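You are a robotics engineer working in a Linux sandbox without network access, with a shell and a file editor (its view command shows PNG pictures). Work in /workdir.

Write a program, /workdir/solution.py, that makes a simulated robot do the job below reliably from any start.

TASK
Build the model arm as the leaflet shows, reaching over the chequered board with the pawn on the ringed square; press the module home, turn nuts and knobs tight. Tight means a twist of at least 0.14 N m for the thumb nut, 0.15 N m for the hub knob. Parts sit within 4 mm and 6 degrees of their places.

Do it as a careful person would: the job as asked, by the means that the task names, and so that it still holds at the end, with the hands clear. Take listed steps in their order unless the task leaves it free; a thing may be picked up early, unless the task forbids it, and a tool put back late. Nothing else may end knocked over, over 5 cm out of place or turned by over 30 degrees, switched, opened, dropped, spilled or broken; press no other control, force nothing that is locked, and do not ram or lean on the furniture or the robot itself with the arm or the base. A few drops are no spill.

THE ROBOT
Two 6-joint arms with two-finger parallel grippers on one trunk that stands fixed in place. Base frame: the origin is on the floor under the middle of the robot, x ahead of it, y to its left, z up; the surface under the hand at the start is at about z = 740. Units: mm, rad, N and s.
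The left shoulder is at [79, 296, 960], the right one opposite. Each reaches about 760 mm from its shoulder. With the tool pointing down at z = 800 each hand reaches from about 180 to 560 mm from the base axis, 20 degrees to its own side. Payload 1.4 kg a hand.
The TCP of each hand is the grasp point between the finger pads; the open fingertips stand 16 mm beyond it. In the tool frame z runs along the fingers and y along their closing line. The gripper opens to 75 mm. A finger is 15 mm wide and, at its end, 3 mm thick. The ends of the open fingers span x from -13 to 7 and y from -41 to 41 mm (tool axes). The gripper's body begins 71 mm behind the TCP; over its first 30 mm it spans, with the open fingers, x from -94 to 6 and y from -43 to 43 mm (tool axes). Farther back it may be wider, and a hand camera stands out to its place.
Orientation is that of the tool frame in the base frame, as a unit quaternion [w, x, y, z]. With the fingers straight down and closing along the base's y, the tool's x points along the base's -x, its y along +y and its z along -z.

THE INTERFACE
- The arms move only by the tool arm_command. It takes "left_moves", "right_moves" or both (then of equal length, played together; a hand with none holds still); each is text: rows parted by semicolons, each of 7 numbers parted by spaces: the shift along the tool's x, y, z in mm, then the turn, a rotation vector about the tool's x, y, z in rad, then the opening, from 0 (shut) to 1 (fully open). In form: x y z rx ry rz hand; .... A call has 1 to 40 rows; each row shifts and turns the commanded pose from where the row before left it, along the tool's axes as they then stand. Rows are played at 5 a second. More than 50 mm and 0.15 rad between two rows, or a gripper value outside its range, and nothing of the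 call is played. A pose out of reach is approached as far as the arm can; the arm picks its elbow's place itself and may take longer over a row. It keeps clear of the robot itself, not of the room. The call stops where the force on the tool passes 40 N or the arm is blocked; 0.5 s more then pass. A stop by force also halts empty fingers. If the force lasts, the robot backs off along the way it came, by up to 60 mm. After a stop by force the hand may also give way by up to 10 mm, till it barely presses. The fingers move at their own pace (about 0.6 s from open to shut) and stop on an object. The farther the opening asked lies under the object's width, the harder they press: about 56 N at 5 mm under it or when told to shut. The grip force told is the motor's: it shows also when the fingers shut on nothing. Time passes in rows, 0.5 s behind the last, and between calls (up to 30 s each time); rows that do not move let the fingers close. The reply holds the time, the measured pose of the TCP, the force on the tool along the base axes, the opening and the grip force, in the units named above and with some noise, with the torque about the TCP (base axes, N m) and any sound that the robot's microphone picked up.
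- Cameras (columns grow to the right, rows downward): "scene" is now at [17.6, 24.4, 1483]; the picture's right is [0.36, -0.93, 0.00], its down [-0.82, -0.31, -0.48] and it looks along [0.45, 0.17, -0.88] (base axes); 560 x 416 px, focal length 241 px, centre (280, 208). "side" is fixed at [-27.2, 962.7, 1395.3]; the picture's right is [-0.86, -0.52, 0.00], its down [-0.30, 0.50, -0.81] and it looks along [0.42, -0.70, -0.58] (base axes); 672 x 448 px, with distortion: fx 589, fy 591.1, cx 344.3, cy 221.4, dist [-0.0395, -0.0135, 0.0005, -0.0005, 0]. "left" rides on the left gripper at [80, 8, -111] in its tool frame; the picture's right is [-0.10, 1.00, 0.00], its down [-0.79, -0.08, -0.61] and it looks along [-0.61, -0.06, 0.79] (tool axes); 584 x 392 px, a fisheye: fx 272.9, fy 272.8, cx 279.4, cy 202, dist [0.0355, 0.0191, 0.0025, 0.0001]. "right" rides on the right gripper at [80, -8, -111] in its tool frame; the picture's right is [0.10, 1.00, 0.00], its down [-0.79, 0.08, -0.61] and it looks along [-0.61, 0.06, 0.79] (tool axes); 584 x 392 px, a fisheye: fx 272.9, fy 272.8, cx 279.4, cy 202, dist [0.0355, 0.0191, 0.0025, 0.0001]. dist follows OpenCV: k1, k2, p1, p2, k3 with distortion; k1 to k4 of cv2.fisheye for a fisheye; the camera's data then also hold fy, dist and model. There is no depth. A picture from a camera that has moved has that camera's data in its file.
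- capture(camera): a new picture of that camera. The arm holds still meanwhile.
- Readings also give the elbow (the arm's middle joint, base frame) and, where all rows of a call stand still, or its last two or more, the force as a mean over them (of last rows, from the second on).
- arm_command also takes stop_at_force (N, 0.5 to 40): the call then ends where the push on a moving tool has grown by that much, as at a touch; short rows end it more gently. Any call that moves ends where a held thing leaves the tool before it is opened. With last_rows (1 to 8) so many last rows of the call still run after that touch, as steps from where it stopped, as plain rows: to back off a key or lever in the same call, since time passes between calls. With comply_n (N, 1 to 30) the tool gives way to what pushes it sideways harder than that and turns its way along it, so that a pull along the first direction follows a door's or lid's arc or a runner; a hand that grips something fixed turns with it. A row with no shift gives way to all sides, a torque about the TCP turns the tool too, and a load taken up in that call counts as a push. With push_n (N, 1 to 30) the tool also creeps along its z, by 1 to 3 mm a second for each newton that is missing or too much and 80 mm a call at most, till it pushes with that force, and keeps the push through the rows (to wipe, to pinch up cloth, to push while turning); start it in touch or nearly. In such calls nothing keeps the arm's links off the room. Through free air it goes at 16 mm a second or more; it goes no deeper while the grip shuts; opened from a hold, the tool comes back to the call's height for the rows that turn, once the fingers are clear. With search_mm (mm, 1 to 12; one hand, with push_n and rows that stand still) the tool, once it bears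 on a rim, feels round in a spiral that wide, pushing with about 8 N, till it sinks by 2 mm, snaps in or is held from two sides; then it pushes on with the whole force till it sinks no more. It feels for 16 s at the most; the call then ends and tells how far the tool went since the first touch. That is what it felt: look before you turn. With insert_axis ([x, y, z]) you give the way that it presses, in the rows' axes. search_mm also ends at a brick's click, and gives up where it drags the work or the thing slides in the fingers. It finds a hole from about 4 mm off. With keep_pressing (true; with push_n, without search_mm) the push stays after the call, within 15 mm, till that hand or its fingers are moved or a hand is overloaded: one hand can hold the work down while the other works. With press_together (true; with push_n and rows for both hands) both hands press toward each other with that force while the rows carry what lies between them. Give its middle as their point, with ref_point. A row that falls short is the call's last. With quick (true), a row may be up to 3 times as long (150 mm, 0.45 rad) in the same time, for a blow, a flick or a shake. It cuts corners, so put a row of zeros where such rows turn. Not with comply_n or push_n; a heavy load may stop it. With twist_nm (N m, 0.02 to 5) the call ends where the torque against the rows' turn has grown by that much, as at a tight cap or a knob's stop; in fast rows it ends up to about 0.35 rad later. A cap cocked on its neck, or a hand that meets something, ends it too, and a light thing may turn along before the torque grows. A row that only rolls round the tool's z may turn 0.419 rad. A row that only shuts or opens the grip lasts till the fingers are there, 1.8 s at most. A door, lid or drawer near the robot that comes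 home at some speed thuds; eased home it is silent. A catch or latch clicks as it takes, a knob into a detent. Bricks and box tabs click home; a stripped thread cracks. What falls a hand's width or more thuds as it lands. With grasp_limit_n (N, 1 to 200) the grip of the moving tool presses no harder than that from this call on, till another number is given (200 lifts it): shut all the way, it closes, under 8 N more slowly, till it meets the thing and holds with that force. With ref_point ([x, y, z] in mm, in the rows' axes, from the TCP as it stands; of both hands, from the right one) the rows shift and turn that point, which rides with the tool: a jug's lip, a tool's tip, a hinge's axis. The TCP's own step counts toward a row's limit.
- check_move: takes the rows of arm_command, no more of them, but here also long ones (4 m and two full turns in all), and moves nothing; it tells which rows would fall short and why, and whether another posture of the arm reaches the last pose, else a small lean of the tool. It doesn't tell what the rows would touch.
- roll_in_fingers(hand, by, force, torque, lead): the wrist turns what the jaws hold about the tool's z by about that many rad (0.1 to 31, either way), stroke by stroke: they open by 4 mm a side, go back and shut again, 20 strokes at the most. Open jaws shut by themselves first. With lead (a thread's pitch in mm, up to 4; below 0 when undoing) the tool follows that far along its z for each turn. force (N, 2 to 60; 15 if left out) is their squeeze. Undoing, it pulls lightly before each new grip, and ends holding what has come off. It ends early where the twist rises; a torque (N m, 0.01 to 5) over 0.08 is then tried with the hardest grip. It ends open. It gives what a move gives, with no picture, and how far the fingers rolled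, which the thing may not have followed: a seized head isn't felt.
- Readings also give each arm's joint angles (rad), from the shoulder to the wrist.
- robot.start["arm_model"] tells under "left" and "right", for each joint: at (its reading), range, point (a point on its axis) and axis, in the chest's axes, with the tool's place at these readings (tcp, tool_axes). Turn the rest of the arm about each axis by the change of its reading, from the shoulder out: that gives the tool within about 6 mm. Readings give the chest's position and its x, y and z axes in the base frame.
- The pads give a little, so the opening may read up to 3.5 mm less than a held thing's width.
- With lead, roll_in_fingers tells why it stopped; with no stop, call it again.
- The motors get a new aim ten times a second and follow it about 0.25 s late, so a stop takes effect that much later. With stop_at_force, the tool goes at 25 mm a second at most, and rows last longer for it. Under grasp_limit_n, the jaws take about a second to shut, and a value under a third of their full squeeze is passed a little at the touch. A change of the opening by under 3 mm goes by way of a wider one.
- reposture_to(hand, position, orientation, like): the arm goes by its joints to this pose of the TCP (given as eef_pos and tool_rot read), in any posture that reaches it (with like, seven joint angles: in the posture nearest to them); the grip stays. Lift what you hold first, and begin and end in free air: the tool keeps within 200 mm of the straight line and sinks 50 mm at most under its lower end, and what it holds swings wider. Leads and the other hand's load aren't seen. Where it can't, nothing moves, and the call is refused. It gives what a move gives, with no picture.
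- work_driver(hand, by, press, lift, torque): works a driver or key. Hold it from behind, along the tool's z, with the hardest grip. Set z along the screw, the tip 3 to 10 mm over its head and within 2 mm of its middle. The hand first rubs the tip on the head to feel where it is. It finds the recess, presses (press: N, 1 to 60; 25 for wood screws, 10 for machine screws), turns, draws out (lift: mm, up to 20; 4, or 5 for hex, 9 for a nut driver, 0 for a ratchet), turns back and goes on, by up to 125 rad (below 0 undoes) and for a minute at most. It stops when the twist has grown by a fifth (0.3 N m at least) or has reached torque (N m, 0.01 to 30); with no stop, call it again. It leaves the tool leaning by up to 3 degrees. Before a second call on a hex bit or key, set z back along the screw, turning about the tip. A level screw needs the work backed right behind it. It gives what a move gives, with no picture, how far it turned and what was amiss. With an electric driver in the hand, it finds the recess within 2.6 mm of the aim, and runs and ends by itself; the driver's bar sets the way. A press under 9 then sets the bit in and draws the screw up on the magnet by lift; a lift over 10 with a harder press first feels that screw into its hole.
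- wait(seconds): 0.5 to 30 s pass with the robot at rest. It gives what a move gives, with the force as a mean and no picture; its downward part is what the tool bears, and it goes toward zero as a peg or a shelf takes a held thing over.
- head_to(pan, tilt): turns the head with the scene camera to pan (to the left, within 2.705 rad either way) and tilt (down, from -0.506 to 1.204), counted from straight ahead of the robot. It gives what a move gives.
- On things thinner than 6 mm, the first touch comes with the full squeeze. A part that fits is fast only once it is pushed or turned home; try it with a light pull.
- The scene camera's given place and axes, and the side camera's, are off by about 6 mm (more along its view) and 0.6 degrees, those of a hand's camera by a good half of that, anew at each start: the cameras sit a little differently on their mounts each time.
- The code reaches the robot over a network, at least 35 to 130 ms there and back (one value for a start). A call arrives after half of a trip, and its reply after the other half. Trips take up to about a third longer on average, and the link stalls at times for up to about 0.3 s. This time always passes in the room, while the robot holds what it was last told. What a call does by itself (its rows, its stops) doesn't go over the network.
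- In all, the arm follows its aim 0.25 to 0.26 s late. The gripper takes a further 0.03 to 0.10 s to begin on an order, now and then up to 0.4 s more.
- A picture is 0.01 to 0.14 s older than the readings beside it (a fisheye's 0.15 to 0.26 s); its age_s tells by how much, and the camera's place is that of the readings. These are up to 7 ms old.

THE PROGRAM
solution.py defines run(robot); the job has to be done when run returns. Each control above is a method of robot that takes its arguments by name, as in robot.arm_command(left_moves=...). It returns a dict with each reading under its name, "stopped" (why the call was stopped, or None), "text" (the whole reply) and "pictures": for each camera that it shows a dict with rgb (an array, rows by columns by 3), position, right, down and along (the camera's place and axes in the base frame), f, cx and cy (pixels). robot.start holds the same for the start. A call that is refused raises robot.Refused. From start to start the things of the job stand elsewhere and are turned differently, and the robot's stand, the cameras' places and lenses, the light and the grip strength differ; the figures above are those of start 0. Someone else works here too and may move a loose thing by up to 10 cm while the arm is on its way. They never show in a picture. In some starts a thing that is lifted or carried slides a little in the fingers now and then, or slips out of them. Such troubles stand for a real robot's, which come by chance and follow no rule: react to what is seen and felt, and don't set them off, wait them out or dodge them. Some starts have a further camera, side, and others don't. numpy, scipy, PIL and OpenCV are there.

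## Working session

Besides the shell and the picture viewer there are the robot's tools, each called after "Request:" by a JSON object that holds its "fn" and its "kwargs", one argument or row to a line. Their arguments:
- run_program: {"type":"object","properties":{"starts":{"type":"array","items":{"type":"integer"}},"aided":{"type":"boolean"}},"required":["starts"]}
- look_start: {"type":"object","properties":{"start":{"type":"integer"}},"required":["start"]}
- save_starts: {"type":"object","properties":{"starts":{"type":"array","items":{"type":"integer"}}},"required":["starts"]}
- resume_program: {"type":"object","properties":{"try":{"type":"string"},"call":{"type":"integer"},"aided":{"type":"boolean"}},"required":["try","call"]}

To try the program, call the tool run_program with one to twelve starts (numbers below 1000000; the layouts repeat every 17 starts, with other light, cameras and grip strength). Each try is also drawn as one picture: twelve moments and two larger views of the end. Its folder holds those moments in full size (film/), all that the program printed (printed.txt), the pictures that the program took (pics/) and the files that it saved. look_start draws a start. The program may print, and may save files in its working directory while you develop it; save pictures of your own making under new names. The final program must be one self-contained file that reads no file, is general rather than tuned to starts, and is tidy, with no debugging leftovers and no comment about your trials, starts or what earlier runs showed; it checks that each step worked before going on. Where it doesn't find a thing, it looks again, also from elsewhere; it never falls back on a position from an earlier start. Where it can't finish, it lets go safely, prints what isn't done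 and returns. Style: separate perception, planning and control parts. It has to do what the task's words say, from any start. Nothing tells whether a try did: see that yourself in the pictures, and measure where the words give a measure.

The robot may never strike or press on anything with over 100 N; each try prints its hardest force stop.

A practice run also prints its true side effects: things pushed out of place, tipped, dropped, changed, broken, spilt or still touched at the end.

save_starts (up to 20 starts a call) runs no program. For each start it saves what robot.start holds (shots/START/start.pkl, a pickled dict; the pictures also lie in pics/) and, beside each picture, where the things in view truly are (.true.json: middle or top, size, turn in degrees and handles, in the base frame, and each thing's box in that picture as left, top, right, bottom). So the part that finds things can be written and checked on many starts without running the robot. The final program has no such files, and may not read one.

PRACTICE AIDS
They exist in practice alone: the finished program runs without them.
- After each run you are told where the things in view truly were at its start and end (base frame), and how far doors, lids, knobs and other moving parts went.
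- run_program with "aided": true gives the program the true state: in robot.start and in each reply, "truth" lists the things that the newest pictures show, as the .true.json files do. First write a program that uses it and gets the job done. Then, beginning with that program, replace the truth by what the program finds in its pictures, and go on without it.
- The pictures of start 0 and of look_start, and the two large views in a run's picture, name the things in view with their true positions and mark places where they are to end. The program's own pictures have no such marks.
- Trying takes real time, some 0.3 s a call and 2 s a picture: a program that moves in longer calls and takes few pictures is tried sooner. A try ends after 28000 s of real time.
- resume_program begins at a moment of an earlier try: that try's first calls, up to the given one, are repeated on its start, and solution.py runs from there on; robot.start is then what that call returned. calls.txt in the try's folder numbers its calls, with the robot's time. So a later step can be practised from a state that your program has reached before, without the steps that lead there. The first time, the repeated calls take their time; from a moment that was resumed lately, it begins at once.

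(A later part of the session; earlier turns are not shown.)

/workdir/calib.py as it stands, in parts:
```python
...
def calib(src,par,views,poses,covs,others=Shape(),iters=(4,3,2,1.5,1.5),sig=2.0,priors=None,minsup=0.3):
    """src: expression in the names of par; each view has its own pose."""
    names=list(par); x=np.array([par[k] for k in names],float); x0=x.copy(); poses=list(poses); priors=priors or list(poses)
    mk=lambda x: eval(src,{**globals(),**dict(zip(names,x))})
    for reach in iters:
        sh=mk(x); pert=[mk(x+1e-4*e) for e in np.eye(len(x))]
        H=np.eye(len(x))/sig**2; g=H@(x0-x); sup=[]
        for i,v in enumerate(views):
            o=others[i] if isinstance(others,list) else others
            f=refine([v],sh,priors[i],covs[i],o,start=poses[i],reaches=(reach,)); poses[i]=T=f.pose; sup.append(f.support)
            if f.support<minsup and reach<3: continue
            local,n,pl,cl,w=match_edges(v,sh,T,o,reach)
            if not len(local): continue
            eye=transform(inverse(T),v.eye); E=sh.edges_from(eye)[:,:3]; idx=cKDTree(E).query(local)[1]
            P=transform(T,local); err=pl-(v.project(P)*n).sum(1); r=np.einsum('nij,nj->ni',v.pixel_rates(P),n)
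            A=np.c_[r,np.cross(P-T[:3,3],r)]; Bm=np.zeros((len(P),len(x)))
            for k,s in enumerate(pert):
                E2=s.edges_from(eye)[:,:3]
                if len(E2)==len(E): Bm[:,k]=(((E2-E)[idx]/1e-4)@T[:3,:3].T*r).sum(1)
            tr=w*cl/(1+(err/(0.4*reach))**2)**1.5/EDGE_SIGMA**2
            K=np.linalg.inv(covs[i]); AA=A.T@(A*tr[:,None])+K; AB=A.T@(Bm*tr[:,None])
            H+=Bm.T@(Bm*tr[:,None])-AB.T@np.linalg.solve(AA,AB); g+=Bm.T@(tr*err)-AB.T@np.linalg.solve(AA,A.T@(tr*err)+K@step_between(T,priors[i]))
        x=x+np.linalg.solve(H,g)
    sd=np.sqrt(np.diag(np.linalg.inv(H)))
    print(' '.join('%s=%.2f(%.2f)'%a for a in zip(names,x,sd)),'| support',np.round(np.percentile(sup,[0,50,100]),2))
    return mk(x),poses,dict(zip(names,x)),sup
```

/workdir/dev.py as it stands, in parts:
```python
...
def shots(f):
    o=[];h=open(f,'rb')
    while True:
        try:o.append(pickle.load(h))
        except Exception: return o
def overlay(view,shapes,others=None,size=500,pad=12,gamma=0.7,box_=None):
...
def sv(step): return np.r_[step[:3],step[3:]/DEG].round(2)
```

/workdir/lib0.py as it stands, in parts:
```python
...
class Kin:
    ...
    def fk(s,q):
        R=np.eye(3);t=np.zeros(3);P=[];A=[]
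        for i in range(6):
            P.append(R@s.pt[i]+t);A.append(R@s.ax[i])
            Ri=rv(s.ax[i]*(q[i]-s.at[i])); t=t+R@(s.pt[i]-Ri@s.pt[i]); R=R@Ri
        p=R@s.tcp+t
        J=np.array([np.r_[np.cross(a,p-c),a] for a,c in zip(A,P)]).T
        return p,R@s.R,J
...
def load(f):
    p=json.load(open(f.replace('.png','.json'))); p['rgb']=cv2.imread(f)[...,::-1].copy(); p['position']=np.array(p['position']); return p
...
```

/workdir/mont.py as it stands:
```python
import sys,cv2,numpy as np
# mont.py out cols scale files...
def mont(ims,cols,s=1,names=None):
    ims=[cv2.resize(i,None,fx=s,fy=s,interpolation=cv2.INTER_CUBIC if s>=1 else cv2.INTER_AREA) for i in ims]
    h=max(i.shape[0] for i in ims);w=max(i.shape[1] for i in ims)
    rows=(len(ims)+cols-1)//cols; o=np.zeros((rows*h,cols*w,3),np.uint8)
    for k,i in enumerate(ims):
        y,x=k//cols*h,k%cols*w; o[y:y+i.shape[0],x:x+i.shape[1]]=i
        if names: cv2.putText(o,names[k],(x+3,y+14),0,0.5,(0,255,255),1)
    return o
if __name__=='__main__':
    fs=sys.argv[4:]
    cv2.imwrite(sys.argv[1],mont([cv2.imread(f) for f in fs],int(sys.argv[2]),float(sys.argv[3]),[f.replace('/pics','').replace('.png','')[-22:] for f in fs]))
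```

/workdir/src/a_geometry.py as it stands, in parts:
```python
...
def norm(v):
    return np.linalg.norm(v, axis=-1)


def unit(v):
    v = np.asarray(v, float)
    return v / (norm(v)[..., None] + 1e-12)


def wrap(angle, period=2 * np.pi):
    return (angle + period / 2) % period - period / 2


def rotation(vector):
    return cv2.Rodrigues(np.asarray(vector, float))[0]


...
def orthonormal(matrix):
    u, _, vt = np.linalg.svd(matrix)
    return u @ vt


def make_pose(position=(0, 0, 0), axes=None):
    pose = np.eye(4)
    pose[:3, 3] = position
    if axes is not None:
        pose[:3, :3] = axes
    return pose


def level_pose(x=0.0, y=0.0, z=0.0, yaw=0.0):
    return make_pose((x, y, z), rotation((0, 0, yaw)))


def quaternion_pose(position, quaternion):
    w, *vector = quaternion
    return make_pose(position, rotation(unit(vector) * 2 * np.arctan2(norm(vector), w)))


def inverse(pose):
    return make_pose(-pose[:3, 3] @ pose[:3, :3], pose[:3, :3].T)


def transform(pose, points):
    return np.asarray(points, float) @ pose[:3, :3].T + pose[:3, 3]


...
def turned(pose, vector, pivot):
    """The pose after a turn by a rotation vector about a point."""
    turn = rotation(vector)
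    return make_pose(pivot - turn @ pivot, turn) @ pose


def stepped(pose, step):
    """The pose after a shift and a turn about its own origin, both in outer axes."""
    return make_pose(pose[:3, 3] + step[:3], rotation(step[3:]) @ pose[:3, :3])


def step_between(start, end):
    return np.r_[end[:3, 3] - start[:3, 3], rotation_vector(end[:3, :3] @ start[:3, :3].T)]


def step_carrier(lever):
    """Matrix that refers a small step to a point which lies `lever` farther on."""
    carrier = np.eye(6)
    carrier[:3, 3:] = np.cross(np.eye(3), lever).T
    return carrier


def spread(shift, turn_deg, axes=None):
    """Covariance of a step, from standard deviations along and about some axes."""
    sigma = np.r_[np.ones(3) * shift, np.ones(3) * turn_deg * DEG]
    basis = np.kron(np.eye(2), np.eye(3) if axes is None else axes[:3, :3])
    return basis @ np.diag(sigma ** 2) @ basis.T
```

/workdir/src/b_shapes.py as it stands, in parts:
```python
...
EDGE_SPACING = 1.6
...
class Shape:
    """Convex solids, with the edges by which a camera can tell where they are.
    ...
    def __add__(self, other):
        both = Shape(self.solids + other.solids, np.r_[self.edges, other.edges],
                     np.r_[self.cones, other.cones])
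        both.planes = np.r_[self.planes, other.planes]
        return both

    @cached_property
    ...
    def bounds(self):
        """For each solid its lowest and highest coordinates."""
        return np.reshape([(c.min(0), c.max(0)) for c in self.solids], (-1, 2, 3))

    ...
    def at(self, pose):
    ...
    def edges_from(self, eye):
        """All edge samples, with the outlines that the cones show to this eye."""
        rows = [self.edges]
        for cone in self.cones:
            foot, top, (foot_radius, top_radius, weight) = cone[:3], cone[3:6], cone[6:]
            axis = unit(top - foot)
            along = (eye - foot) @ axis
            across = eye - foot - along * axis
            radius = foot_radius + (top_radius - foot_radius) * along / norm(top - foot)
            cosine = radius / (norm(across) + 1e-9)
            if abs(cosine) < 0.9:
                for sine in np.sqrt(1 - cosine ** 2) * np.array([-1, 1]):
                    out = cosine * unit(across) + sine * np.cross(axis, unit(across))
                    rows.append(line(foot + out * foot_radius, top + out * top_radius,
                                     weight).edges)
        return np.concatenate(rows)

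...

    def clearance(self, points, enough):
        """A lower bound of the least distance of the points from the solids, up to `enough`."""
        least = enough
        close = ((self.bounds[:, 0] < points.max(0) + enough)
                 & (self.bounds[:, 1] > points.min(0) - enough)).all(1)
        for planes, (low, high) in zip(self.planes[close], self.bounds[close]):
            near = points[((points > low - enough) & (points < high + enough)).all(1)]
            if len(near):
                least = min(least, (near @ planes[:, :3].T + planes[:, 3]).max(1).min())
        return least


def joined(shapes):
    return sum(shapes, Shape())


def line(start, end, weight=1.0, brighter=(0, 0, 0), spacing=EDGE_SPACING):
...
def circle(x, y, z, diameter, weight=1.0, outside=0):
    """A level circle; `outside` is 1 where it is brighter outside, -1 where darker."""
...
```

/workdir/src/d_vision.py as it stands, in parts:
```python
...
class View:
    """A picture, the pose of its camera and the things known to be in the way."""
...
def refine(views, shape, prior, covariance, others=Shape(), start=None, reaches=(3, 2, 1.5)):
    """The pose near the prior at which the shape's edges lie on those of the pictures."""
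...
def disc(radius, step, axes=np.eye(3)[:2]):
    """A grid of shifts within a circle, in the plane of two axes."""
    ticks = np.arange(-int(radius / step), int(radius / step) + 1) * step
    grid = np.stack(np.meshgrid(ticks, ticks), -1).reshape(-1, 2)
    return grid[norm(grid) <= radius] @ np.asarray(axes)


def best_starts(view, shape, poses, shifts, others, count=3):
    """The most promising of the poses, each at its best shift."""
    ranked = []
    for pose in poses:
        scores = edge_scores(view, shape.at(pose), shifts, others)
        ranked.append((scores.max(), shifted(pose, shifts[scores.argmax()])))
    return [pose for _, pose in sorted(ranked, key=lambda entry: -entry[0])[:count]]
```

```bash
cd /workdir; cat > t3.py <<'E'
from dev import *
from lib0 import Kin
S=shots('runs/005_start17/shots.pkl');n17=len(S);S+=shots('runs/005_start0/shots.pkl')
I,C,sup=pickle.load(open('v/cam17.pkl','rb'))
B0=level_pose(446,176,742.4,-88*DEG)
for run,side in ((17,'left'),(17,'right'),(0,'right')):
    st=pickle.load(open(f'runs/005_start{run}/start.pkl','rb')); K=Kin(st['arm_model'][side],np.array(st['chest position']))
    D=[]
    for i,c,s in zip(I,C,sup):
        p=S[i]
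        if p['side']!=side or (i<n17)!=(run==17) or s<0.55: continue
        r=p['read']; T=quaternion_pose(r[side+'_eef_pos'],r[side+'_tool_rot']); q=np.array(r[side+'_joint angles'])[[0,1,3,4,5,6]]
        qp=np.array(S[i-1]['read'][side+'_joint angles'])[[0,1,3,4,5,6]]
        D.append((T,q,View(p).pose,c,np.sign(q-qp)))
    M=np.array([step_between(inverse(D[0][0])@D[0][2],inverse(d[0])@d[2]) for d in D]); M0=stepped(inverse(D[0][0])@D[0][2],M.mean(0))
    print(run,side,len(D),M0[:3,3])
    if run==17 and side=='right':
        for d,m in list(zip(D,M-M.mean(0)))[:12]: print(d[0][:3,3],d[2][:3,3],m[:3],d[0][:3,:3]@m[:3],d[1])
    for src in ('eef','cam'):
      rows=[];ys=[]
      for T,q,cp,c,dirn in D:
        if src=='cam': T=cp@inverse(M0)
        else: T=make_pose(T[:3,3],(cp@inverse(M0))[:3,:3])
        R=np.eye(3);t=np.zeros(3);P=[];A=[];Rs=[]
        for i in range(6):
            P.append(R@K.pt[i]+t);A.append(R@K.ax[i]);Rs.append(R); Ri=rotation(K.ax[i]*(q[i]-K.at[i])); t=t+R@(K.pt[i]-Ri@K.pt[i]); R=R@Ri
        z=(R@K.R)[:,2];J=K.fk(q)[2]
        m=[(1,1.4,(P[1]+P[2])/2),(2,1.0,(P[2]+P[3])/2),(3,.45,P[4]),(4,.4,P[5]),(5,.7,P[5]+z*30)]
        g=np.array([sum(np.cross(cc-P[i],-UP*w*9.81e-3)@A[i] for j,w,cc in m if j>=i) for i in range(6)])
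        E=np.eye(6)[:,:3]
        rows.append(dict(board=step_carrier(T[:3,3]-B0[:3,3])*[.5,.5,.5,.001,.001,.006],mount=np.kron(np.eye(2),T[:3,:3])*[4,4,4,.01,.01,.01],off=J*.05,grav=J*g*.02,gain=J*(q-K.at)*.03,back=J*dirn*.005,
            base=step_carrier(T[:3,3]-P[0])*[5,5,5,.02,.02,.02],links=np.hstack([E@r*2 for r in Rs[1:]]),sin=np.c_[J*np.sin(q),J*np.cos(q)]*.02))
        ys.append(step_between(T,B0@c@inverse(M0)))
      W=1/np.array([.3,.3,.3,.0015,.0015,.0015])
      for use in (['off'],['off','grav'],['off','grav','base'],['off','grav','back'],['off','grav','gain','back'],['off','grav','base','back'],['off','grav','links','back'],['off','grav','base','links','back','gain','sin']):
        u=['board','mount']+use
        A=np.array([np.hstack([r[k] for k in u]) for r in rows])*W[:,None]; y=np.array(ys)*W
        sol=lambda A,y: np.linalg.solve(np.einsum('nij,nik->jk',A,A)+np.eye(A.shape[2]),np.einsum('nij,ni->j',A,y))
        o=np.array([(y[i]-A[i]@sol(np.delete(A,i,0),np.delete(y,i,0)))/W for i in range(len(y))]); x=sol(A,y)
        print('  ',src,use,'LOO',sv(1.48*np.median(np.abs(o),0)),'|x|2 %.0f'%(x@x))
        if use==['off','grav','base','back'] and src=='eef': print('      grav',x[18:24]*.02/DEG,'base',sv(x[24:30]*[5,5,5,.02,.02,.02]),'back',x[30:]*.005/DEG,'off',x[12:18]*.05/DEG,'mount',x[6:9]*4)
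        if src=='cam': break
E
time python3 t3.py
```

```text
17 left 25 [  80.17    7.2  -110.83]
   eef ['off'] LOO [0.88 0.75 0.63 0.24 0.15 0.19] |x|2 96
   eef ['off', 'grav'] LOO [0.6  0.71 0.56 0.18 0.11 0.2 ] |x|2 86
   eef ['off', 'grav', 'base'] LOO [0.52 0.82 0.59 0.18 0.13 0.19] |x|2 6
   eef ['off', 'grav', 'back'] LOO [0.63 0.62 0.47 0.14 0.14 0.07] |x|2 66
   eef ['off', 'grav', 'gain', 'back'] LOO [0.5  0.63 0.51 0.15 0.15 0.11] |x|2 52
   eef ['off', 'grav', 'base', 'back'] LOO [0.55 0.55 0.53 0.11 0.15 0.08] |x|2 6
      grav [ 0.    0.04 -0.01  0.56  0.47 -0.  ] base [ 5.07  1.18 -3.    0.27 -0.62 -0.03] back [-0.1  -0.02  0.02  0.01 -0.04 -0.01] off [-0.3   0.23  0.04  0.96 -1.01  0.89] mount [ 2.43  0.88 -6.55]
   eef ['off', 'grav', 'links', 'back'] LOO [0.65 0.74 0.52 0.17 0.15 0.06] |x|2 46
   eef ['off', 'grav', 'base', 'links', 'back', 'gain', 'sin'] LOO [0.5  0.62 0.49 0.11 0.18 0.1 ] |x|2 7
   cam ['off'] LOO [0.74 0.7  0.52 0.23 0.16 0.19] |x|2 95
17 right 26 [  80.79   -8.4  -111.13]
[305.4 169.3 916.8] [226.1  85.  991.8] [0.48 0.02 0.02] [-0.37 -0.25 -0.18] [1.07 0.93 0.72 1.12 1.61 0.41]
[296.5  90.5 917.9] [ 244.8   -6.5 1001.4] [ 0.6  -0.17 -0.03] [-0.12 -0.6  -0.13] [ 1.06  0.64  1.23  0.99  1.66 -0.04]
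[459.8  72.3 915.1] [369.4  -6.6 982.6] [ 0.14 -0.5   0.11] [ 0.32 -0.43 -0.02] [ 0.83  0.96  0.7   1.04  1.83 -0.08]
[388.9  64.1 961.8] [ 284.2   17.1 1036.9] [-0.31 -0.33  0.41] [ 0.54 -0.16 -0.25] [0.87 0.82 0.73 1.29 1.79 0.44]
[459.5  43.3 945.8] [ 476.9  -78.6 1008.6] [ 0.38  0.53 -0.48] [-0.44 -0.67  0.1 ] [ 0.69  0.68  1.1   0.91  1.28 -1.1 ]
[372.5  78.6 936.8] [ 394.5   32.8 1064.6] [0.72 1.1  0.6 ] [-0.18 -1.32 -0.56] [ 1.07  0.94  0.72  1.42  1.88 -1.23]
[377.4  83.5 930.8] [ 402.6   16.1 1048. ] [0.56 0.89 0.5 ] [-0.39 -0.92 -0.58] [ 1.01  1.05  0.48  1.52  1.73 -1.08]
[306.  155.5 928.4] [ 294.9   43.2 1007.8] [ 0.48  0.43 -0.09] [-0.42 -0.48 -0.15] [ 1.13  0.83  0.88  1.06  1.62 -0.46]
[329.6  92.  963.1] [ 292.7  -20.8 1034.1] [ 0.4  -0.27 -0.5 ] [ 0.03 -0.63  0.28] [ 0.92  0.65  1.03  1.09  1.39 -0.14]
[331.4  93.1 924.1] [ 264.1   18.9 1018.5] [0.57 0.27 0.4 ] [-0.4  -0.32 -0.54] [1.04 0.95 0.66 1.37 1.8  0.04]
[423.8  47.8 950.2] [ 350.7  -44.1 1022. ] [-0.01 -0.3   0.03] [ 0.17 -0.21 -0.12] [0.65 0.8  0.86 1.12 1.28 0.15]
[329.3 129.  910.1] [358.2  25.4 996.8] [ 0.5   0.66 -0.3 ] [-0.44 -0.76  0.04] [ 1.05  0.78  1.02  1.03  1.49 -0.89]
   eef ['off'] LOO [0.69 0.87 0.59 0.16 0.11 0.13] |x|2 95
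   eef ['off', 'grav'] LOO [0.79 0.82 0.36 0.14 0.09 0.13] |x|2 85
   eef ['off', 'grav', 'base'] LOO [0.9  0.8  0.46 0.13 0.07 0.12] |x|2 7
   eef ['off', 'grav', 'back'] LOO [0.4  0.34 0.53 0.12 0.1  0.05] |x|2 85
   eef ['off', 'grav', 'gain', 'back'] LOO [0.45 0.27 0.55 0.13 0.09 0.07] |x|2 81
   eef ['off', 'grav', 'base', 'back'] LOO [0.45 0.32 0.34 0.1  0.09 0.06] |x|2 6
      grav [ 0.    0.05 -0.13  0.4   0.7  -0.  ] base [-3.28 -1.25 -3.13 -0.07 -0.73 -0.07] back [-0.09 -0.05 -0.02 -0.02 -0.04 -0.03] off [ 0.47 -0.11  1.   -1.62  0.55 -1.79] mount [-0.32  4.27 -2.49]
   eef ['off', 'grav', 'links', 'back'] LOO [0.37 0.31 0.6  0.1  0.09 0.06] |x|2 48
   eef ['off', 'grav', 'base', 'links', 'back', 'gain', 'sin'] LOO [0.3  0.28 0.45 0.08 0.1  0.08] |x|2 8
   cam ['off'] LOO [0.79 0.92 0.55 0.17 0.1  0.13] |x|2 87
0 right 19 [  80.87   -7.62 -111.05]
   eef ['off'] LOO [0.61 0.85 0.63 0.12 0.11 0.14] |x|2 86
   eef ['off', 'grav'] LOO [0.64 0.85 0.48 0.13 0.09 0.13] |x|2 83
   eef ['off', 'grav', 'base'] LOO [0.6  0.76 0.42 0.11 0.07 0.11] |x|2 4
   eef ['off', 'grav', 'back'] LOO [0.51 0.55 0.59 0.13 0.08 0.08] |x|2 81
   eef ['off', 'grav', 'gain', 'back'] LOO [0.66 0.77 0.76 0.16 0.07 0.08] |x|2 74
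   eef ['off', 'grav', 'base', 'back'] LOO [0.54 0.6  0.41 0.11 0.11 0.05] |x|2 3
      grav [ 0.    0.04  0.    0.26  0.84 -0.  ] base [-3.24 -0.64 -0.34 -0.15 -0.75 -0.1 ] back [-0.11 -0.02  0.01 -0.    0.07 -0.03] off [ 0.54  0.14  0.44 -1.72  0.57 -1.17] mount [-1.38  0.59 -0.8 ]
   eef ['off', 'grav', 'links', 'back'] LOO [0.52 0.61 0.69 0.18 0.11 0.09] |x|2 72
   eef ['off', 'grav', 'base', 'links', 'back', 'gain', 'sin'] LOO [0.6  0.63 0.42 0.12 0.11 0.07] |x|2 11
   cam ['off'] LOO [0.61 0.89 0.6  0.12 0.11 0.14] |x|2 73
real	0m1.848s
user	0m1.407s
sys	0m0.260s
```

```bash
cd /workdir; cat > src/f_kinematics.py <<'E'
# =============================================================================
# Planning: what an arm can reach
# =============================================================================

MOVING_JOINTS = [0, 1, 3, 4, 5, 6]
LINK_MASSES = np.array([1.4, 1.0, 0.45, 0.4, 0.7])
LEAST_ELBOW_BEND = 0.3


class Kinematics:
    """One arm: a turntable, three pitch joints, a sideways wrist joint and a roll joint."""

    def __init__(self, model, chest):
        self.rest = np.array(model["at"])[MOVING_JOINTS]
        self.limits = np.array(model["range"])[MOVING_JOINTS]
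        self.limits[2, 0] = max(self.limits[2, 0], LEAST_ELBOW_BEND)
        self.points = transform(chest, np.array(model["point"])[MOVING_JOINTS])
        self.axes = unit(np.array(model["axis"])[MOVING_JOINTS]) @ chest[:3, :3].T
        self.tool = chest @ make_pose(model["tcp"], orthonormal(np.transpose(model["tool_axes"])))
        self.base = self.points[0]
        wrist = self.points[5] + self.axes[5] * ((self.points[4] - self.points[5]) @ self.axes[5])
        self.wrist = transform(inverse(self.tool), wrist)
        self.shoulder = np.array([norm((self.points[1] - self.base)[:2]), self.points[1, 2]])
        self.lengths = norm(np.diff(np.vstack([self.points[1:4], wrist]), axis=0))
        self.rest_angles = self._angles(self.tool)
        self.signs = np.sign([wrap(self._angles(self.forward(self.rest + step)) - self.rest_angles)[i]
                              for i, step in enumerate(0.02 * np.eye(6))])

    def chain(self, joints):
        """A point on each joint's axis, the axes, and the tool's pose."""
        motion, points, axes = np.eye(4), [], []
        for point, axis, angle in zip(self.points, self.axes, joints - self.rest):
            points.append(transform(motion, point))
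            axes.append(motion[:3, :3] @ axis)
            motion = turned(motion, axes[-1] * angle, points[-1])
        return np.array(points), np.array(axes), motion @ self.tool

    def forward(self, joints):
        return self.chain(joints)[2]

    def jacobian_and_load(self, joints):
        """The tool's step per rad of each joint, and the torque (N m) of gravity on each."""
        points, axes, tool = self.chain(joints)
        middles = np.vstack([(points[1:3] + points[2:4]) / 2, points[4:], points[5] + 30 * tool[:3, 2]])
        weights = np.outer(LINK_MASSES, -9.81e-3 * UP)
        load = [0.0] + [np.cross(middles[i - 1:] - points[i], weights[i - 1:]).sum(0) @ axes[i]
                        for i in range(1, 6)]
        return np.c_[np.cross(axes, tool[:3, 3] - points), axes].T, np.array(load)

    def _angles(self, poses):
        """The arm's geometric angles at tool poses; NaN beyond its reach."""
        wrist = poses[..., :3, :3] @ self.wrist + poses[..., :3, 3]
        offset = (wrist - self.base) * (1, 1, 0)
        out = unit(offset)
        aside = np.cross(UP, out)
        finger, closing = poses[..., :3, 2], poses[..., :3, 1]
        pitch = np.arctan2(finger[..., 2], (finger * out).sum(-1))
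        swing = np.arcsin((finger * aside).sum(-1).clip(-1, 1))
        roll = np.arctan2((np.cross(aside, closing) * finger).sum(-1), (aside * closing).sum(-1))
        upper, fore, hand = self.lengths
        ahead = norm(offset) - self.shoulder[0] - hand * np.cos(pitch)
        above = wrist[..., 2] - self.shoulder[1] - hand * np.sin(pitch)
        cosine = (ahead ** 2 + above ** 2 - upper ** 2 - fore ** 2) / (2 * upper * fore)
        bend = np.where(np.abs(cosine) < 1, np.arccos(np.clip(cosine, -1, 1)), np.nan)
        lift = np.arctan2(above, ahead) + np.arctan2(fore * np.sin(bend), upper + fore * np.cos(bend))
        return np.stack([np.arctan2(out[..., 1], out[..., 0]), lift, bend,
                         pitch - lift + bend, swing, roll], -1)

    def joints(self, poses):
        return self.rest + self.signs * (self._angles(np.asarray(poses)) - self.rest_angles)

    def margin(self, poses):
        """How far the joint nearest to its end is from it; negative out of reach."""
        joints = self.joints(poses)
        room = np.minimum(joints - self.limits[:, 0], self.limits[:, 1] - joints).min(-1)
        return np.nan_to_num(room, nan=-1.0)

    def bearing(self, point):
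        return np.arctan2(point[1] - self.base[1], point[0] - self.base[0])
E
cat > t4.py <<'E'
from dev import *
import re
def rd(run,side):
    st=pickle.load(open(f'runs/005_start{run}/start.pkl','rb')); K=Kinematics(st['arm_model'][side],make_pose(st['chest position']))
    o=[]
    for l in open(f'runs/005_start{run}/log.txt'):
        if not l.startswith(side): continue
        c,e,w,F,q=[np.array(a.split(),float) for a in re.findall(r'\[([^\]]*)\]',l)[:5]]; q=q[MOVING_JOINTS]
        Tm=make_pose(c+e,K.forward(q)[:3,:3]); Tc=make_pose(c,rotation(-w*DEG)@Tm[:3,:3])
        if run==34: Tc[:3,:3]=np.diag([-1,1,-1.])
        o.append((q,K.joints(Tm),K.joints(Tc),K.jacobian_and_load(q)[1]))
        if 'None []' not in l: print(l[-250:])
    return K,np.array(o)
for run in (17,0):
  for side in ('left','right'):
    K,o=rd(run,side); print(run,side,K.lengths,K.wrist,K.signs,'ik err',np.nanstd(o[:,0]-o[:,1],0)*1e3)
    d=np.sign(np.diff(o[:,0],axis=0)); e=(o[1:,1]-o[1:,2])*1e3; g=o[1:,3]
    for j in range(6):
        k=(np.abs(np.diff(o[:,0,j]))>0.05)&(np.abs(e).max(1)<30); A=np.c_[d[k,j],np.ones(k.sum())]; x=np.linalg.lstsq(A,e[k,j],rcond=None)[0]; print(' j',j,x,'sd %.1f'%np.std(e[k,j]-A@x),end=';')
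    print()
K,o=rd(34,'left')
for r in o[4:49]: print(((r[2]-o[4,2])*1e3).round().astype(int),((r[0]-r[2])*1e3).round().astype(int))
E
python3 t4.py
```

```text
17 left [263.96 252.17  73.96] [ -43.99    0.05 -166.32] [-1. -1.  1. -1.  1. -1.] ik err [0.71 1.04 2.06 1.31 0.17 0.71]
 j 0 [-0.38 -1.5 ] sd 4.3; j 1 [-6.03  1.42] sd 4.9; j 2 [-3.29 -1.44] sd 7.6; j 3 [-4.62 -1.05] sd 7.1; j 4 [-1.76 -0.55] sd 2.6; j 5 [-2.6  -3.03] sd 4.8;
 ] [-29.4 -24.4  39.5] F [-1.6 -1.   0.1] q [ 1.009  1.047  0.     0.476  1.517  1.726 -1.082] None ['right hand out of reach, approached as far as the arm can: row 3 (row 3: joint 4 at its end (1 is at the shoulder); short by 7.0 mm and 0.14 rad)']

17 right [263.96 252.26  73.96] [ -44.03   -0.06 -166.3 ] [ 1. -1.  1. -1. -1.  1.] ik err [0.5  2.18 4.77 2.72 0.18 0.48]
 j 0 [-1.75  1.14] sd 3.1; j 1 [-4.36  5.96] sd 10.0; j 2 [-0.63 -4.73] sd 13.7; j 3 [-0.29 -0.35] sd 7.3; j 4 [-3.46 -2.97] sd 3.8; j 5 [-3.53  4.08] sd 3.9;
-1.6] [ 0.9 -2.   1.5] F [-8.8 -4.  -1.2] q [-0.456  1.138  0.     0.461  1.503  1.571 -1.559] None ['left hand out of reach, approached as far as the arm can: row 9 (row 9: joint 4 at its end (1 is at the shoulder); short by 6.0 mm and 0.017 rad)']

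] [  10.3    3.2 -124.7] F [1.1 0.4 0.7] q [-0.333  0.504  0.     1.588  1.049  1.532  2.049] None ['left hand out of reach, approached as far as the arm can: row 4 (row 4: joint 6 at its end (1 is at the shoulder); short by 13.0 mm and 0.122 rad)']

[  10.3    3.2 -124.7] F [ 1.5 -0.1 -0.1] q [-0.335  0.501  0.     1.595  1.045  1.532  2.049] None ['left hand out of reach, approached as far as the arm can: row 1 (row 1: joint 6 at its end (1 is at the shoulder); short by 16.0 mm and 0.14 rad)']

.4 -0.7] [  3.1  10.1 -10.6] F [ 0.9 -0.2 -0.2] q [ 0.019 -0.079  0.     2.726  0.059  1.552 -0.145] None ["left hand out of reach, approached as far as the arm can: row 6 (row 6: the arm would meet the robot's body; short by 3.0 mm and 0.122 rad)"]

7] [ 0.2  0.2 -0.1] F [-3.4  0.3 -0.6] q [-0.089  1.236  0.     0.307  1.429  1.548  1.592] None ["left hand out of reach, approached as far as the arm can: row 2 (row 2: the arm can't take that pose from this posture; short by 7.0 mm and 0.0 rad)"]

 ] [  14.3   -1.6 -155.1] F [5.4 0.1 0.7] q [-0.009  0.754  0.     1.203  1.004  1.588  2.049] None ['left hand out of reach, approached as far as the arm can: row 3 (row 3: joint 6 at its end (1 is at the shoulder); short by 3.0 mm and 0.017 rad)']

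[  12.7   -1.4 -155.1] F [-2.9  0.  -1.6] q [-0.01   0.754  0.     1.225  1.002  1.585  2.051] None ['left hand out of reach, approached as far as the arm can: row 1 (row 1: joint 6 at its end (1 is at the shoulder); short by 19.0 mm and 0.14 rad)']

0 left [264.04 252.24  73.99] [ -43.99   -0.01 -166.28] [-1. -1.  1. -1.  1. -1.] ik err [0.68 1.57 3.49 2.18 0.21 0.65]
 j 0 [-2.31  0.93] sd 4.0; j 1 [-5.15 -5.19] sd 6.3; j 2 [-2.77  1.8 ] sd 11.0; j 3 [-5.53 -3.53] sd 8.1; j 4 [-0.69  0.69] sd 0.0; j 5 [-1.74  2.62] sd 10.0;Traceback (most recent call last):
  File "/workdir/t4.py", line 16, in <module>
    K,o=rd(run,side); print(run,side,K.lengths,K.wrist,K.signs,'ik err',np.nanstd(o[:,0]-o[:,1],0)*1e3)
        ~~^^^^^^^^^^
  File "/workdir/t4.py", line 8, in rd
    c,e,w,F,q=[np.array(a.split(),float) for a in re.findall(r'\[([^\]]*)\]',l)[:5]]; q=q[MOVING_JOINTS]
    ^^^^^^^^^
ValueError: not enough values to unpack (expected 5, got 4)
```

```bash
cd /workdir; sed -i 's/^for run in (17,0):/for run in ():/' t4.py; python3 t4.py | paste - - 
```

```text
[0 0 0 0 0 0] [-6 -3 -3 -2  2 -6]	[ 0  4 -7  3  0  0] [-4 -3 -2 -2  2 -4]
[  0   9 -14   6   0   0] [-4 -2 -2 -3  2 -4]	[  0  13 -22   9   0   0] [-5 -7  4 -4  2 -5]
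[  1  17 -29  12   0   1] [-4 -2 -2  0  2 -4]	[  1  22 -36  15   0   1] [-4 -6  3 -3  2 -4]
[  1  26 -44  18   0   1] [-4 -4 -2 -3  2 -2]	[  1  22 -36  15   0   1] [-4  1 -6  2  2 -2]
[  1  17 -29  12   0   1] [-2  5 -7  3  2 -2]	[  0  13 -22   9   0   0] [-2  9 -7  6  2 -2]
[  0   9 -14   6   0   0] [-1 10 -7  8  2 -1]	[ 0  4 -7  3  0  0] [-1 13 -9  9  2 -1]
[0 0 0 0 0 0] [-1 10 -4  7  2 -1]	[ 0 -4  7 -3  0  0] [ -1  14 -11  10   2  -1]
[ 0 -8 14 -6  0  0] [-4 12 -6  7  2 -1]	[ 0 -8 14 -6  0  0] [-1 10 -6  9  2 -1]
[-3 -8 14 -5  0 -3] [-1  9 -5  6  2  1]	[-5 -8 13 -5  0 -5] [-1 11 -5 10  2  2]
[-7 -8 13 -5  0 -7] [ 3  9 -3  8  2  4]	[-10  -7  12  -5   0 -10] [ 1  8 -4  8  2  3]
[-12  -7  12  -5   0 -12] [ 6  8 -3  7  2  8]	[-14  -7  11  -4   0 -14] [ 3  8 -2  7  2  4]
[-12  -7  12  -5   0 -12] [ 2  8 -2  5  2  2]	[-10  -7  12  -5   0 -10] [ 1  8 -4  6  2  1]
[-7 -8 13 -5  0 -7] [-1  9 -3  6  2 -3]	[-5 -8 13 -5  0 -5] [-1  9 -4  6  2 -3]
[-3 -8 14 -5  0 -3] [-2  7 -2  6  2 -4]	[ 0 -8 14 -6  0  0] [-3  8 -1  6  2 -3]
[ 2 -9 15 -6  0  2] [-5  8 -1  6  2 -5]	[ 4 -9 15 -6  0  4] [-3  8 -2  7  2 -1]
[ 4 -9 15 -6  0  4] [-3  8 -2  6  2 -1]	[  4 -10  12  -3   0   4] [-1  7  1  3  2 -1]
[  4 -11  10   1   0   4] [-3  8  4  0  2 -1]	[  4 -11   7   5   0   4] [-3  9  5 -2  2 -1]
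[  4 -12   4   8   0   4] [-3  9  5 -5  2 -1]	[  4 -13   1  12   0   4] [-1  7  8 -4  2 -1]
[  4 -13  -2  15   0   4] [-1 10  3 -3  2 -1]	[  4 -13   1  12   0   4] [-1  9  0 -2  2 -1]
[  4 -12   4   8   0   4] [-1  6 -3  4  2 -1]	[  4 -11   7   5   0   4] [-1  8 -5  5  2 -1]
[  4 -11  10   1   0   4] [-5  7 -6  7  2 -1]	[  4 -10  12  -3   0   4] [-3  6 -9  9  2 -1]
[ 4 -9 15 -6  0  4] [-3  5 -9 11  2 -1]	[  4  -8  18 -10   0   4] [-1  4 -9 12  2  0]
[  4  -7  21 -13   0   4] [-1  4 -7 11  2  0]	
```

```bash
cd /workdir; python3 - <<'E'
from dev import *
S=shots('runs/005_start34/shots.pkl')
def crop(p,x0,y0,x1,y1,s,g=0.5):
    im=cv2.resize(p['rgb'][y0:y1,x0:x1,::-1],None,fx=s,fy=s,interpolation=cv2.INTER_CUBIC); im=(255*(im/255)**g).astype(np.uint8)
    for x in range((x0+19)//20*20,x1,20):
        cv2.putText(im,str(x),(int((x-x0)*s)-10,10),0,0.35,(0,0,255),1)
        for y in range((y0+19)//20*20,y1,20): cv2.circle(im,(int((x-x0+.5)*s),int((y-y0+.5)*s)),1,(0,0,255),-1); cv2.putText(im,str(y),(0,int((y-y0)*s)+4),0,0.35,(0,0,255),1)
    return im
cv2.imwrite('v/a.png',mont([crop(S[8],100,150,490,340,3),crop(S[11],200,50,330,210,3.5),crop(S[20],100,150,490,340,3),crop(S[19],220,60,340,210,3.5)],2)[:,:1640])
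print([S[i]['read']['left_gripper_width'] for i in (8,11,19,20)])
E
```

```text
[75.0, 75.0, 22.0, 22.0]
```

View /workdir/v/a.png

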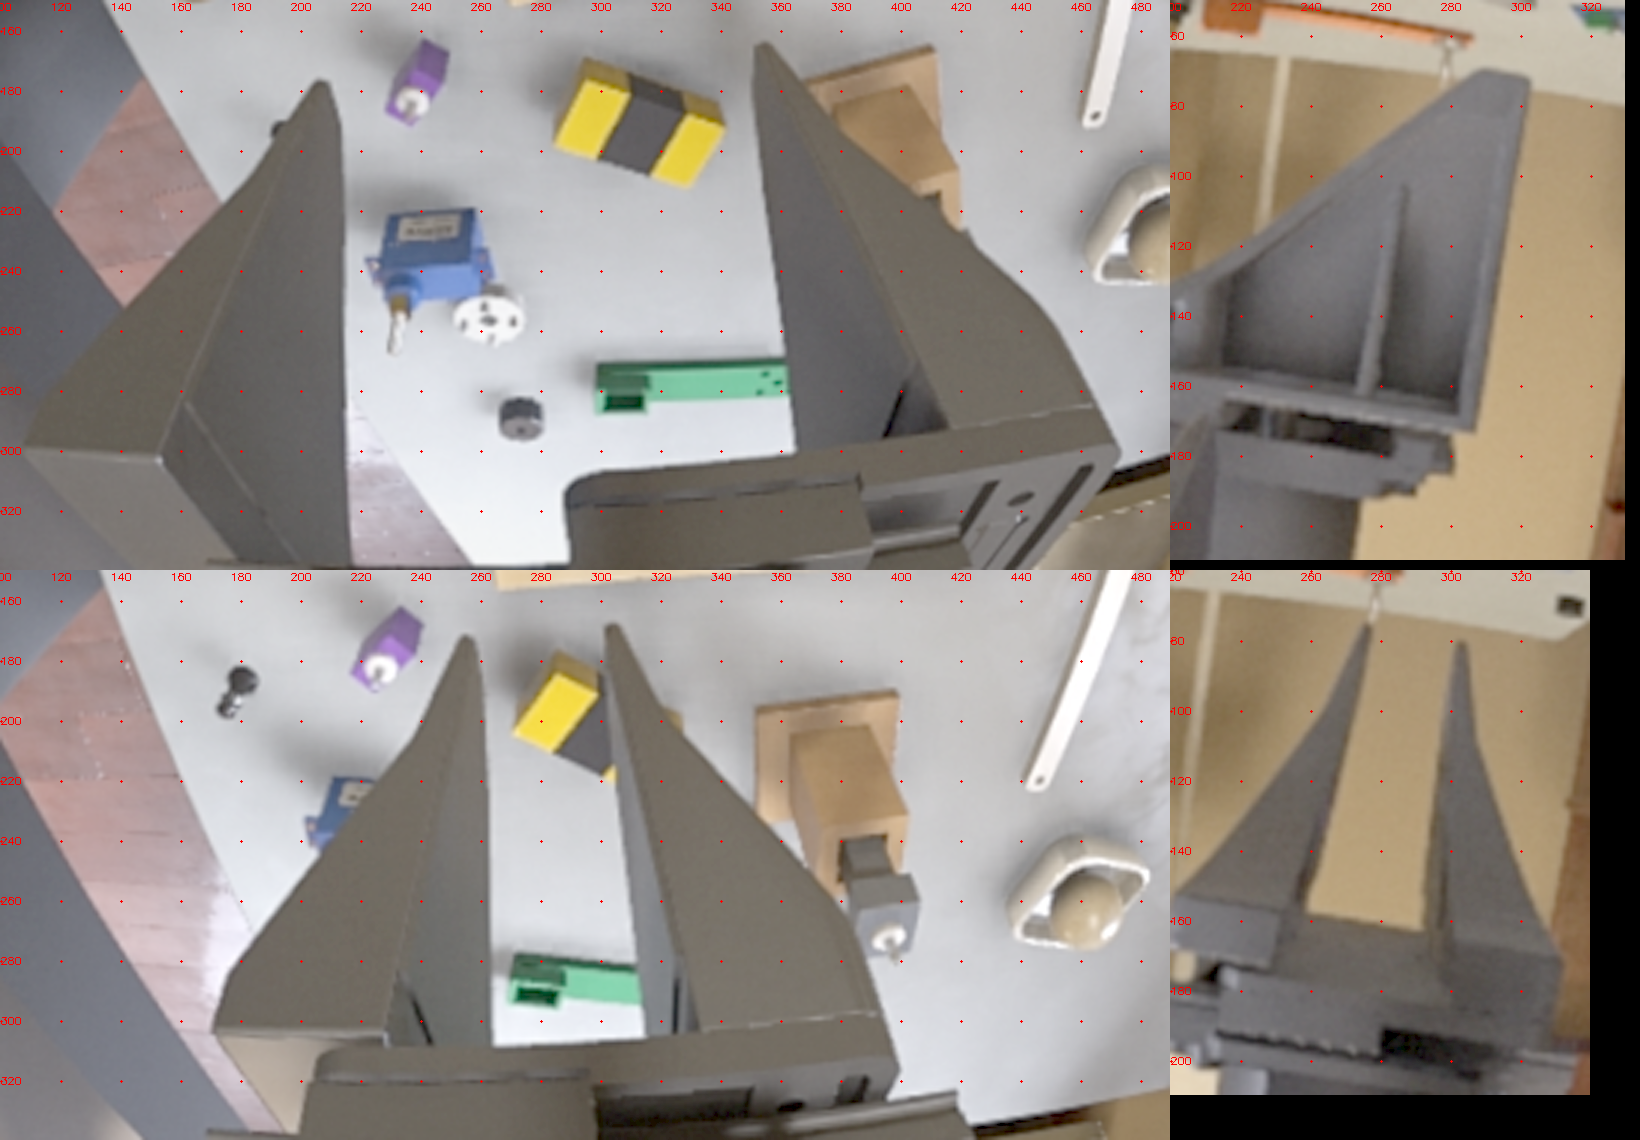

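```bash
cd /workdir; python3 - <<'E'
s=open('calib.py').read()
s=s.replace("mk=lambda x: eval(src,{**globals(),**dict(zip(names,x))})","mk=lambda x,w=75: eval(src,{**globals(),'w':w,**dict(zip(names,x))})")
s=s.replace("        sh=mk(x); pert=[mk(x+1e-4*e) for e in np.eye(len(x))]\n","        made={w:(mk(x,w),[mk(x+1e-4*e,w) for e in np.eye(len(x))]) for w in set(getattr(v,'w',75) for v in views)}\n")
s=s.replace("            o=others[i]","            sh,pert=made[getattr(v,'w',75)]\n            o=others[i]")
open('calib.py','w').write(s)
s=open('src/b_shapes.py').read()
old=s[s.index("        rows = [self.edges]\n"):s.index("    def clearance(")]
new='''        foot, top = self.cones[:, :3], self.cones[:, 3:6]
        foot_radius, top_radius, weight = self.cones[:, 6:].T
        length, axis = norm(top - foot), unit(top - foot)
        along = ((eye - foot) * axis).sum(1)
        across = eye - foot - along[:, None] * axis
        cosine = (foot_radius + (top_radius - foot_radius) * along / length) / (norm(across) + 1e-9)
        counts = np.where(np.abs(cosine) < 0.9, np.maximum(length / EDGE_SPACING - 0.37, 1), 0).astype(int)
        cone = np.repeat(np.arange(len(counts)), counts)
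        share = ((np.cumsum(counts)[cone] - np.arange(len(cone))) / (counts[cone] + 1))[:, None]
        rows = [self.edges]
        for side in (-1, 1):
            sine = side * np.sqrt(np.maximum(1 - cosine ** 2, 0))
            out = cosine[:, None] * unit(across) + sine[:, None] * np.cross(axis, unit(across))
            start = (foot + out * foot_radius[:, None])[cone]
            span = (top + out * top_radius[:, None])[cone] - start
            rows.append(np.c_[start + share * span, unit(span), 0 * span, weight[cone]])
        return np.concatenate(rows)

    def hides(self, points, eye, margin):
        """Which points the solids, grown by a margin, hide from the eye."""
        to_solid = self.bounds.mean(1) - eye
        reach = norm(self.bounds[:, 1] - self.bounds[:, 0]) / 2 + 2 * abs(margin)
        passing = (to_solid ** 2).sum(1) - (unit(points - eye) @ to_solid.T) ** 2
        point, solid = np.nonzero(passing < reach ** 2)
        planes = self.planes[solid]
        at_point = np.einsum("nkj,nj->nk", planes[..., :3], points[point]) + planes[..., 3] - margin
        at_eye = (self.planes @ np.r_[eye, 1])[solid] - margin
        crossing = at_point / (at_point - at_eye + 1e-12)
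        enters = np.where(at_point > 0, np.where(at_eye > 0, 2, crossing), 0).max(1)
        leaves = np.where(at_eye > 0, crossing, 1).min(1).clip(max=1)
        return np.isin(np.arange(len(points)), point[enters < leaves])

'''
s=s.replace(old,new)
s=s.replace('''        both = Shape(self.solids + other.solids, np.r_[self.edges, other.edges],
                     np.r_[self.cones, other.cones])
        both.planes = np.r_[self.planes, other.planes]
        return both
''','''        return joined([self, other])
''')
s=s.replace('''    return sum(shapes, Shape())
''','''    shapes = list(shapes) or [Shape()]
    whole = Shape([corners for shape in shapes for corners in shape.solids],
                  np.concatenate([shape.edges for shape in shapes]),
                  np.concatenate([shape.cones for shape in shapes]))
    whole.planes = np.concatenate([shape.planes for shape in shapes])
    return whole
''')
open('src/b_shapes.py','w').write(s)
E
cat > t5.py <<'E'
from calib import *
def mount(side):
    s=1 if side=='left' else -1
    return make_pose((80.5,7.8*s,-111),orthonormal(np.array([[-.0985*s,.9951,0],[-.785,-.0777*s,-.6145],[-.6115,-.0605*s,.789]]).T))
V=[]
for p in shots('runs/005_start34/shots.pkl')[14:]:
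    if p['tag']=='own': v=View(p,mount('left')); v.w=max(0,p['read']['left_gripper_width']); V+=[v]*3
n=len(V);Ms={'left':[],'right':[]}
for s in range(17):
    d=pickle.load(open(f'shots/{s}/start.pkl','rb'))
    for side in ('left','right'):
        Ms[side].append(step_between(mount(side),inverse(quaternion_pose(d[side+'_eef_pos'],d[side+'_tool_rot']))@View(d['pictures'][side]).pose))
        V.append(View(d['pictures'][side],mount(side)))
print([sv(np.mean(m,0)) for m in Ms.values()])
src='''joined(line((xb0,s*(w/2+i0),13),(xb1,s*(w/2+1.0),-22))+line((6,s*(w/2+t0),14),(6,s*(w/2+t1),-6))+line((6,s*(w/2+t2),-12),(6,s*(w/2+t3),-46))+line((6,s*(w/2+0.3),zt),(6,s*(w/2+2.6),zt),4)+line((6,s*(w/2+i2),8),(6,s*(w/2+i3),-50),0.3)+Shape([[(x,s*(w/2+y),z) for x,z,ys in((5,14,(.5,2)),(-5,14,(.5,2)),(5,-50,(2.5,9)),(-60,-50,(2.5,9))) for y in ys]]) for s in(-1,1))'''
par=dict(xb0=-9,i0=0,xb1=-42,t0=3,t1=5.5,t2=7,t3=17,zt=16,i2=.2,i3=2)
sh=eval(src,{**globals(),**par,'w':75})
P=[best_starts(v,eval(src,{**globals(),**par,'w':getattr(v,'w',75)}),[np.eye(4)],disc(7,.5,v.pose[:3,:2].T),Shape())[0] for v in V]
sh,P,par,sup=calib(src,par,V,P,[spread(2.5,.35)]*len(V),priors=[np.eye(4)]*len(V),iters=(6,6,5,4,3,2,1.5,1.5))
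print(np.array([np.r_[sv(step_between(np.eye(4),T)),s] for T,s in zip(P,sup)])[[0,3,6,9]]); D=np.array([sv(step_between(np.eye(4),T)) for T in P[n:]]);print(D.mean(0),D.std(0),np.array(sup[n:]))
cv2.imwrite('v/a.png',mont([overlay(V[j],[sh.at(P[j])],size=450) for j in (n,n+3,n+5)],3))
E
python3 t5.py
```

```text
[array([ 0.1 ,  0.18,  0.24, -0.03,  0.16, -0.06]), array([ 0.09, -0.04,  0.1 ,  0.02,  0.17,  0.05])]
xb0=-3.56(0.50) i0=-1.23(0.07) xb1=-38.52(0.26) t0=1.32(0.08) t1=5.00(0.08) t2=5.48(0.15) t3=19.67(0.16) zt=11.76(0.36) i2=-1.18(0.05) i3=2.18(0.05) | support [0.56 0.87 0.93]
[[ 1.15  0.38 -1.15  0.12  0.29  0.45  0.64]
 [ 1.35  0.45 -1.55  0.1   0.26  0.68  0.77]
 [ 0.93  0.3  -0.72  0.17  0.32  0.49  0.57]
 [ 6.43  0.91 -8.6   0.2  -0.25  0.38  0.85]]
[ 1.79  0.08 -0.05  0.07 -0.17  0.02] [2.65 1.85 2.44 0.21 0.17 0.19] [0.92 0.9  0.87 0.87 0.92 0.56 0.89 0.86 0.93 0.79 0.89 0.87 0.89 0.88 0.89 0.88 0.88 0.88 0.86 0.89 0.86 0.89 0.9  0.9  0.91 0.91 0.87 0.85 0.86 0.85 0.9  0.9  0.91
 0.9 ]
```

View /workdir/v/a.png

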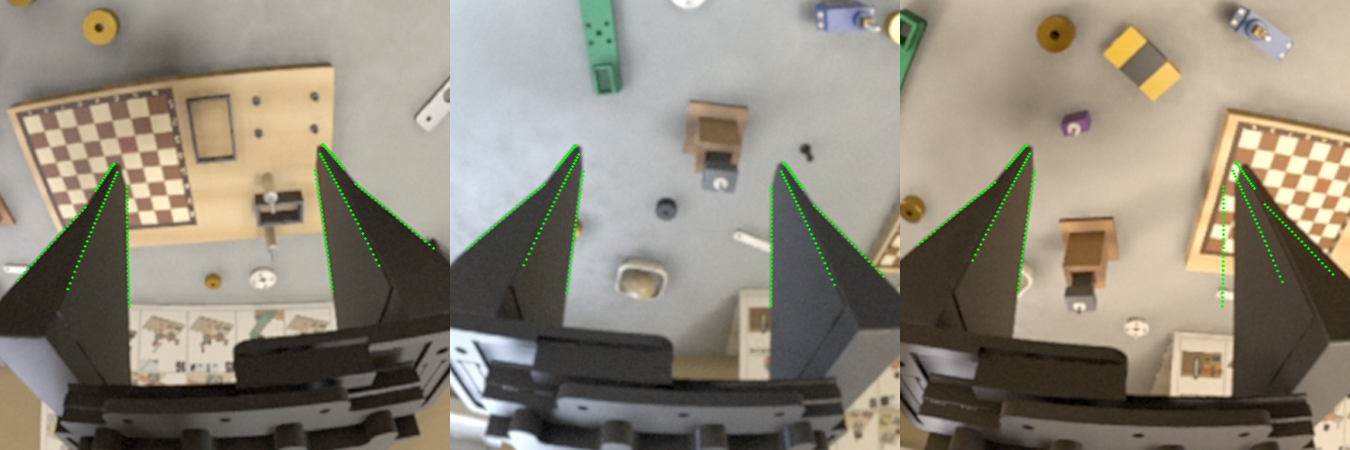

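```bash
cd /workdir; cat > t5.py <<'E'
from calib import *
def mount(side):
    s=1 if side=='left' else -1
    return stepped(make_pose((80.5,7.8*s,-111),orthonormal(np.array([[-.0985*s,.9951,0],[-.785,-.0777*s,-.6145],[-.6115,-.0605*s,.789]]).T)),np.array([.1,.1*s,.17,0,.165*DEG,-.05*s*DEG]))
V=[]
for p in shots('runs/005_start34/shots.pkl'):
    if p['tag']=='own': v=View(p,mount('left')); v.w=max(0,p['read']['left_gripper_width']); V+=[v]
print([v.w for v in V]); V+=[V[-1]]*2
src='''joined(line((xb0,s*(w/2+i0),13),(xb1,s*(w/2+1.0),-22),float(w>10))+line((6,s*(w/2+t0),13),(6,s*(w/2+t1),-4),2)+line((6,s*(w/2+t2),-12),(6,s*(w/2+t3),-40))+line((6,s*(w/2+t0-2.2),15.3),(6,s*(w/2+t0-1),15.3),6)+line((6,s*(w/2+i2),8),(6,s*(w/2+i3),-50),0.1)+Shape([[(x,s*(w/2+y),z) for x,z,ys in((5,14,(.9,1.5)),(-5,14,(.9,1.5)),(5,-50,(3.5,9)),(-60,-50,(3.5,9))) for y in ys]]) for s in(-1,1))'''
par=dict(xb0=-8,i0=0,xb1=-42,t0=3,t1=5.5,t2=7,t3=16,i2=.2,i3=2)
def init(v,sh): return best_starts(v,sh,[make_pose(v.pose[:3,2]*d) for d in np.arange(-10,11,2)],disc(7,.5,v.pose[:3,:2].T),Shape())[0]
g=init(V[0],eval(src,{**globals(),**par,'w':75}))[:3,3]; par.update(gx=g[0],gy=g[1],gz=g[2],rx=0,rz=0)
sh,P,par,sup=calib(src+'.at(make_pose((gx,gy,gz),rotation((rx*.004,0,rz*.004))))',par,V,[np.eye(4)]*len(V),[spread(.02,.005)]*len(V),iters=(6,6,5,4,3,2,1.5,1.5))
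print(np.array(sup))
sh=eval(src,{**globals(),**par,'w':75}); D=[]
for s in list(range(17))+[17]:
    d=pickle.load(open(f'shots/{s}/start.pkl' if s<17 else 'runs/005_start17/start.pkl','rb'))
    for side in ('left','right'):
        v=View(d['pictures'][side],mount(side)); f=refine([v],sh,np.eye(4),spread(3,.35),start=init(v,sh)); D.append(np.r_[sv(step_between(mount(side),inverse(f.pose)@mount(side))),f.support])
D=np.array(D);print(D.mean(0),D.std(0),D[:,6].min());print(D[[0,1,-2,-1]])
E
python3 t5.py
```

```text
[75.0, 75.0, 75.0, 0, 0, 0, 22.0]
xb0=-12.94(0.51) i0=-0.09(0.08) xb1=-41.07(0.28) t0=2.09(0.06) t1=5.04(0.05) t2=6.67(0.06) t3=18.31(0.06) i2=-0.60(0.16) i3=1.87(0.13) gx=4.60(0.07) gy=0.83(0.02) gz=-8.48(0.13) rx=1.08(0.18) rz=0.84(0.18) | support [0.43 0.81 0.92]
[0.87 0.92 0.86 0.81 0.83 0.8  0.43 0.43 0.43]
[-2.85 -0.29  3.22 -0.06  0.2  -0.08  0.91] [2.84 1.88 2.52 0.27 0.17 0.23 0.03] 0.7825749722068117
[[-4.04 -2.6   5.54 -0.63  0.13  0.12  0.94]
 [-3.63  1.98  2.82  0.35  0.29 -0.04  0.92]
 [-0.44 -0.62 -0.86 -0.03  0.2  -0.22  0.88]
 [-2.98  3.97  0.92  0.6   0.6  -0.44  0.92]]
```

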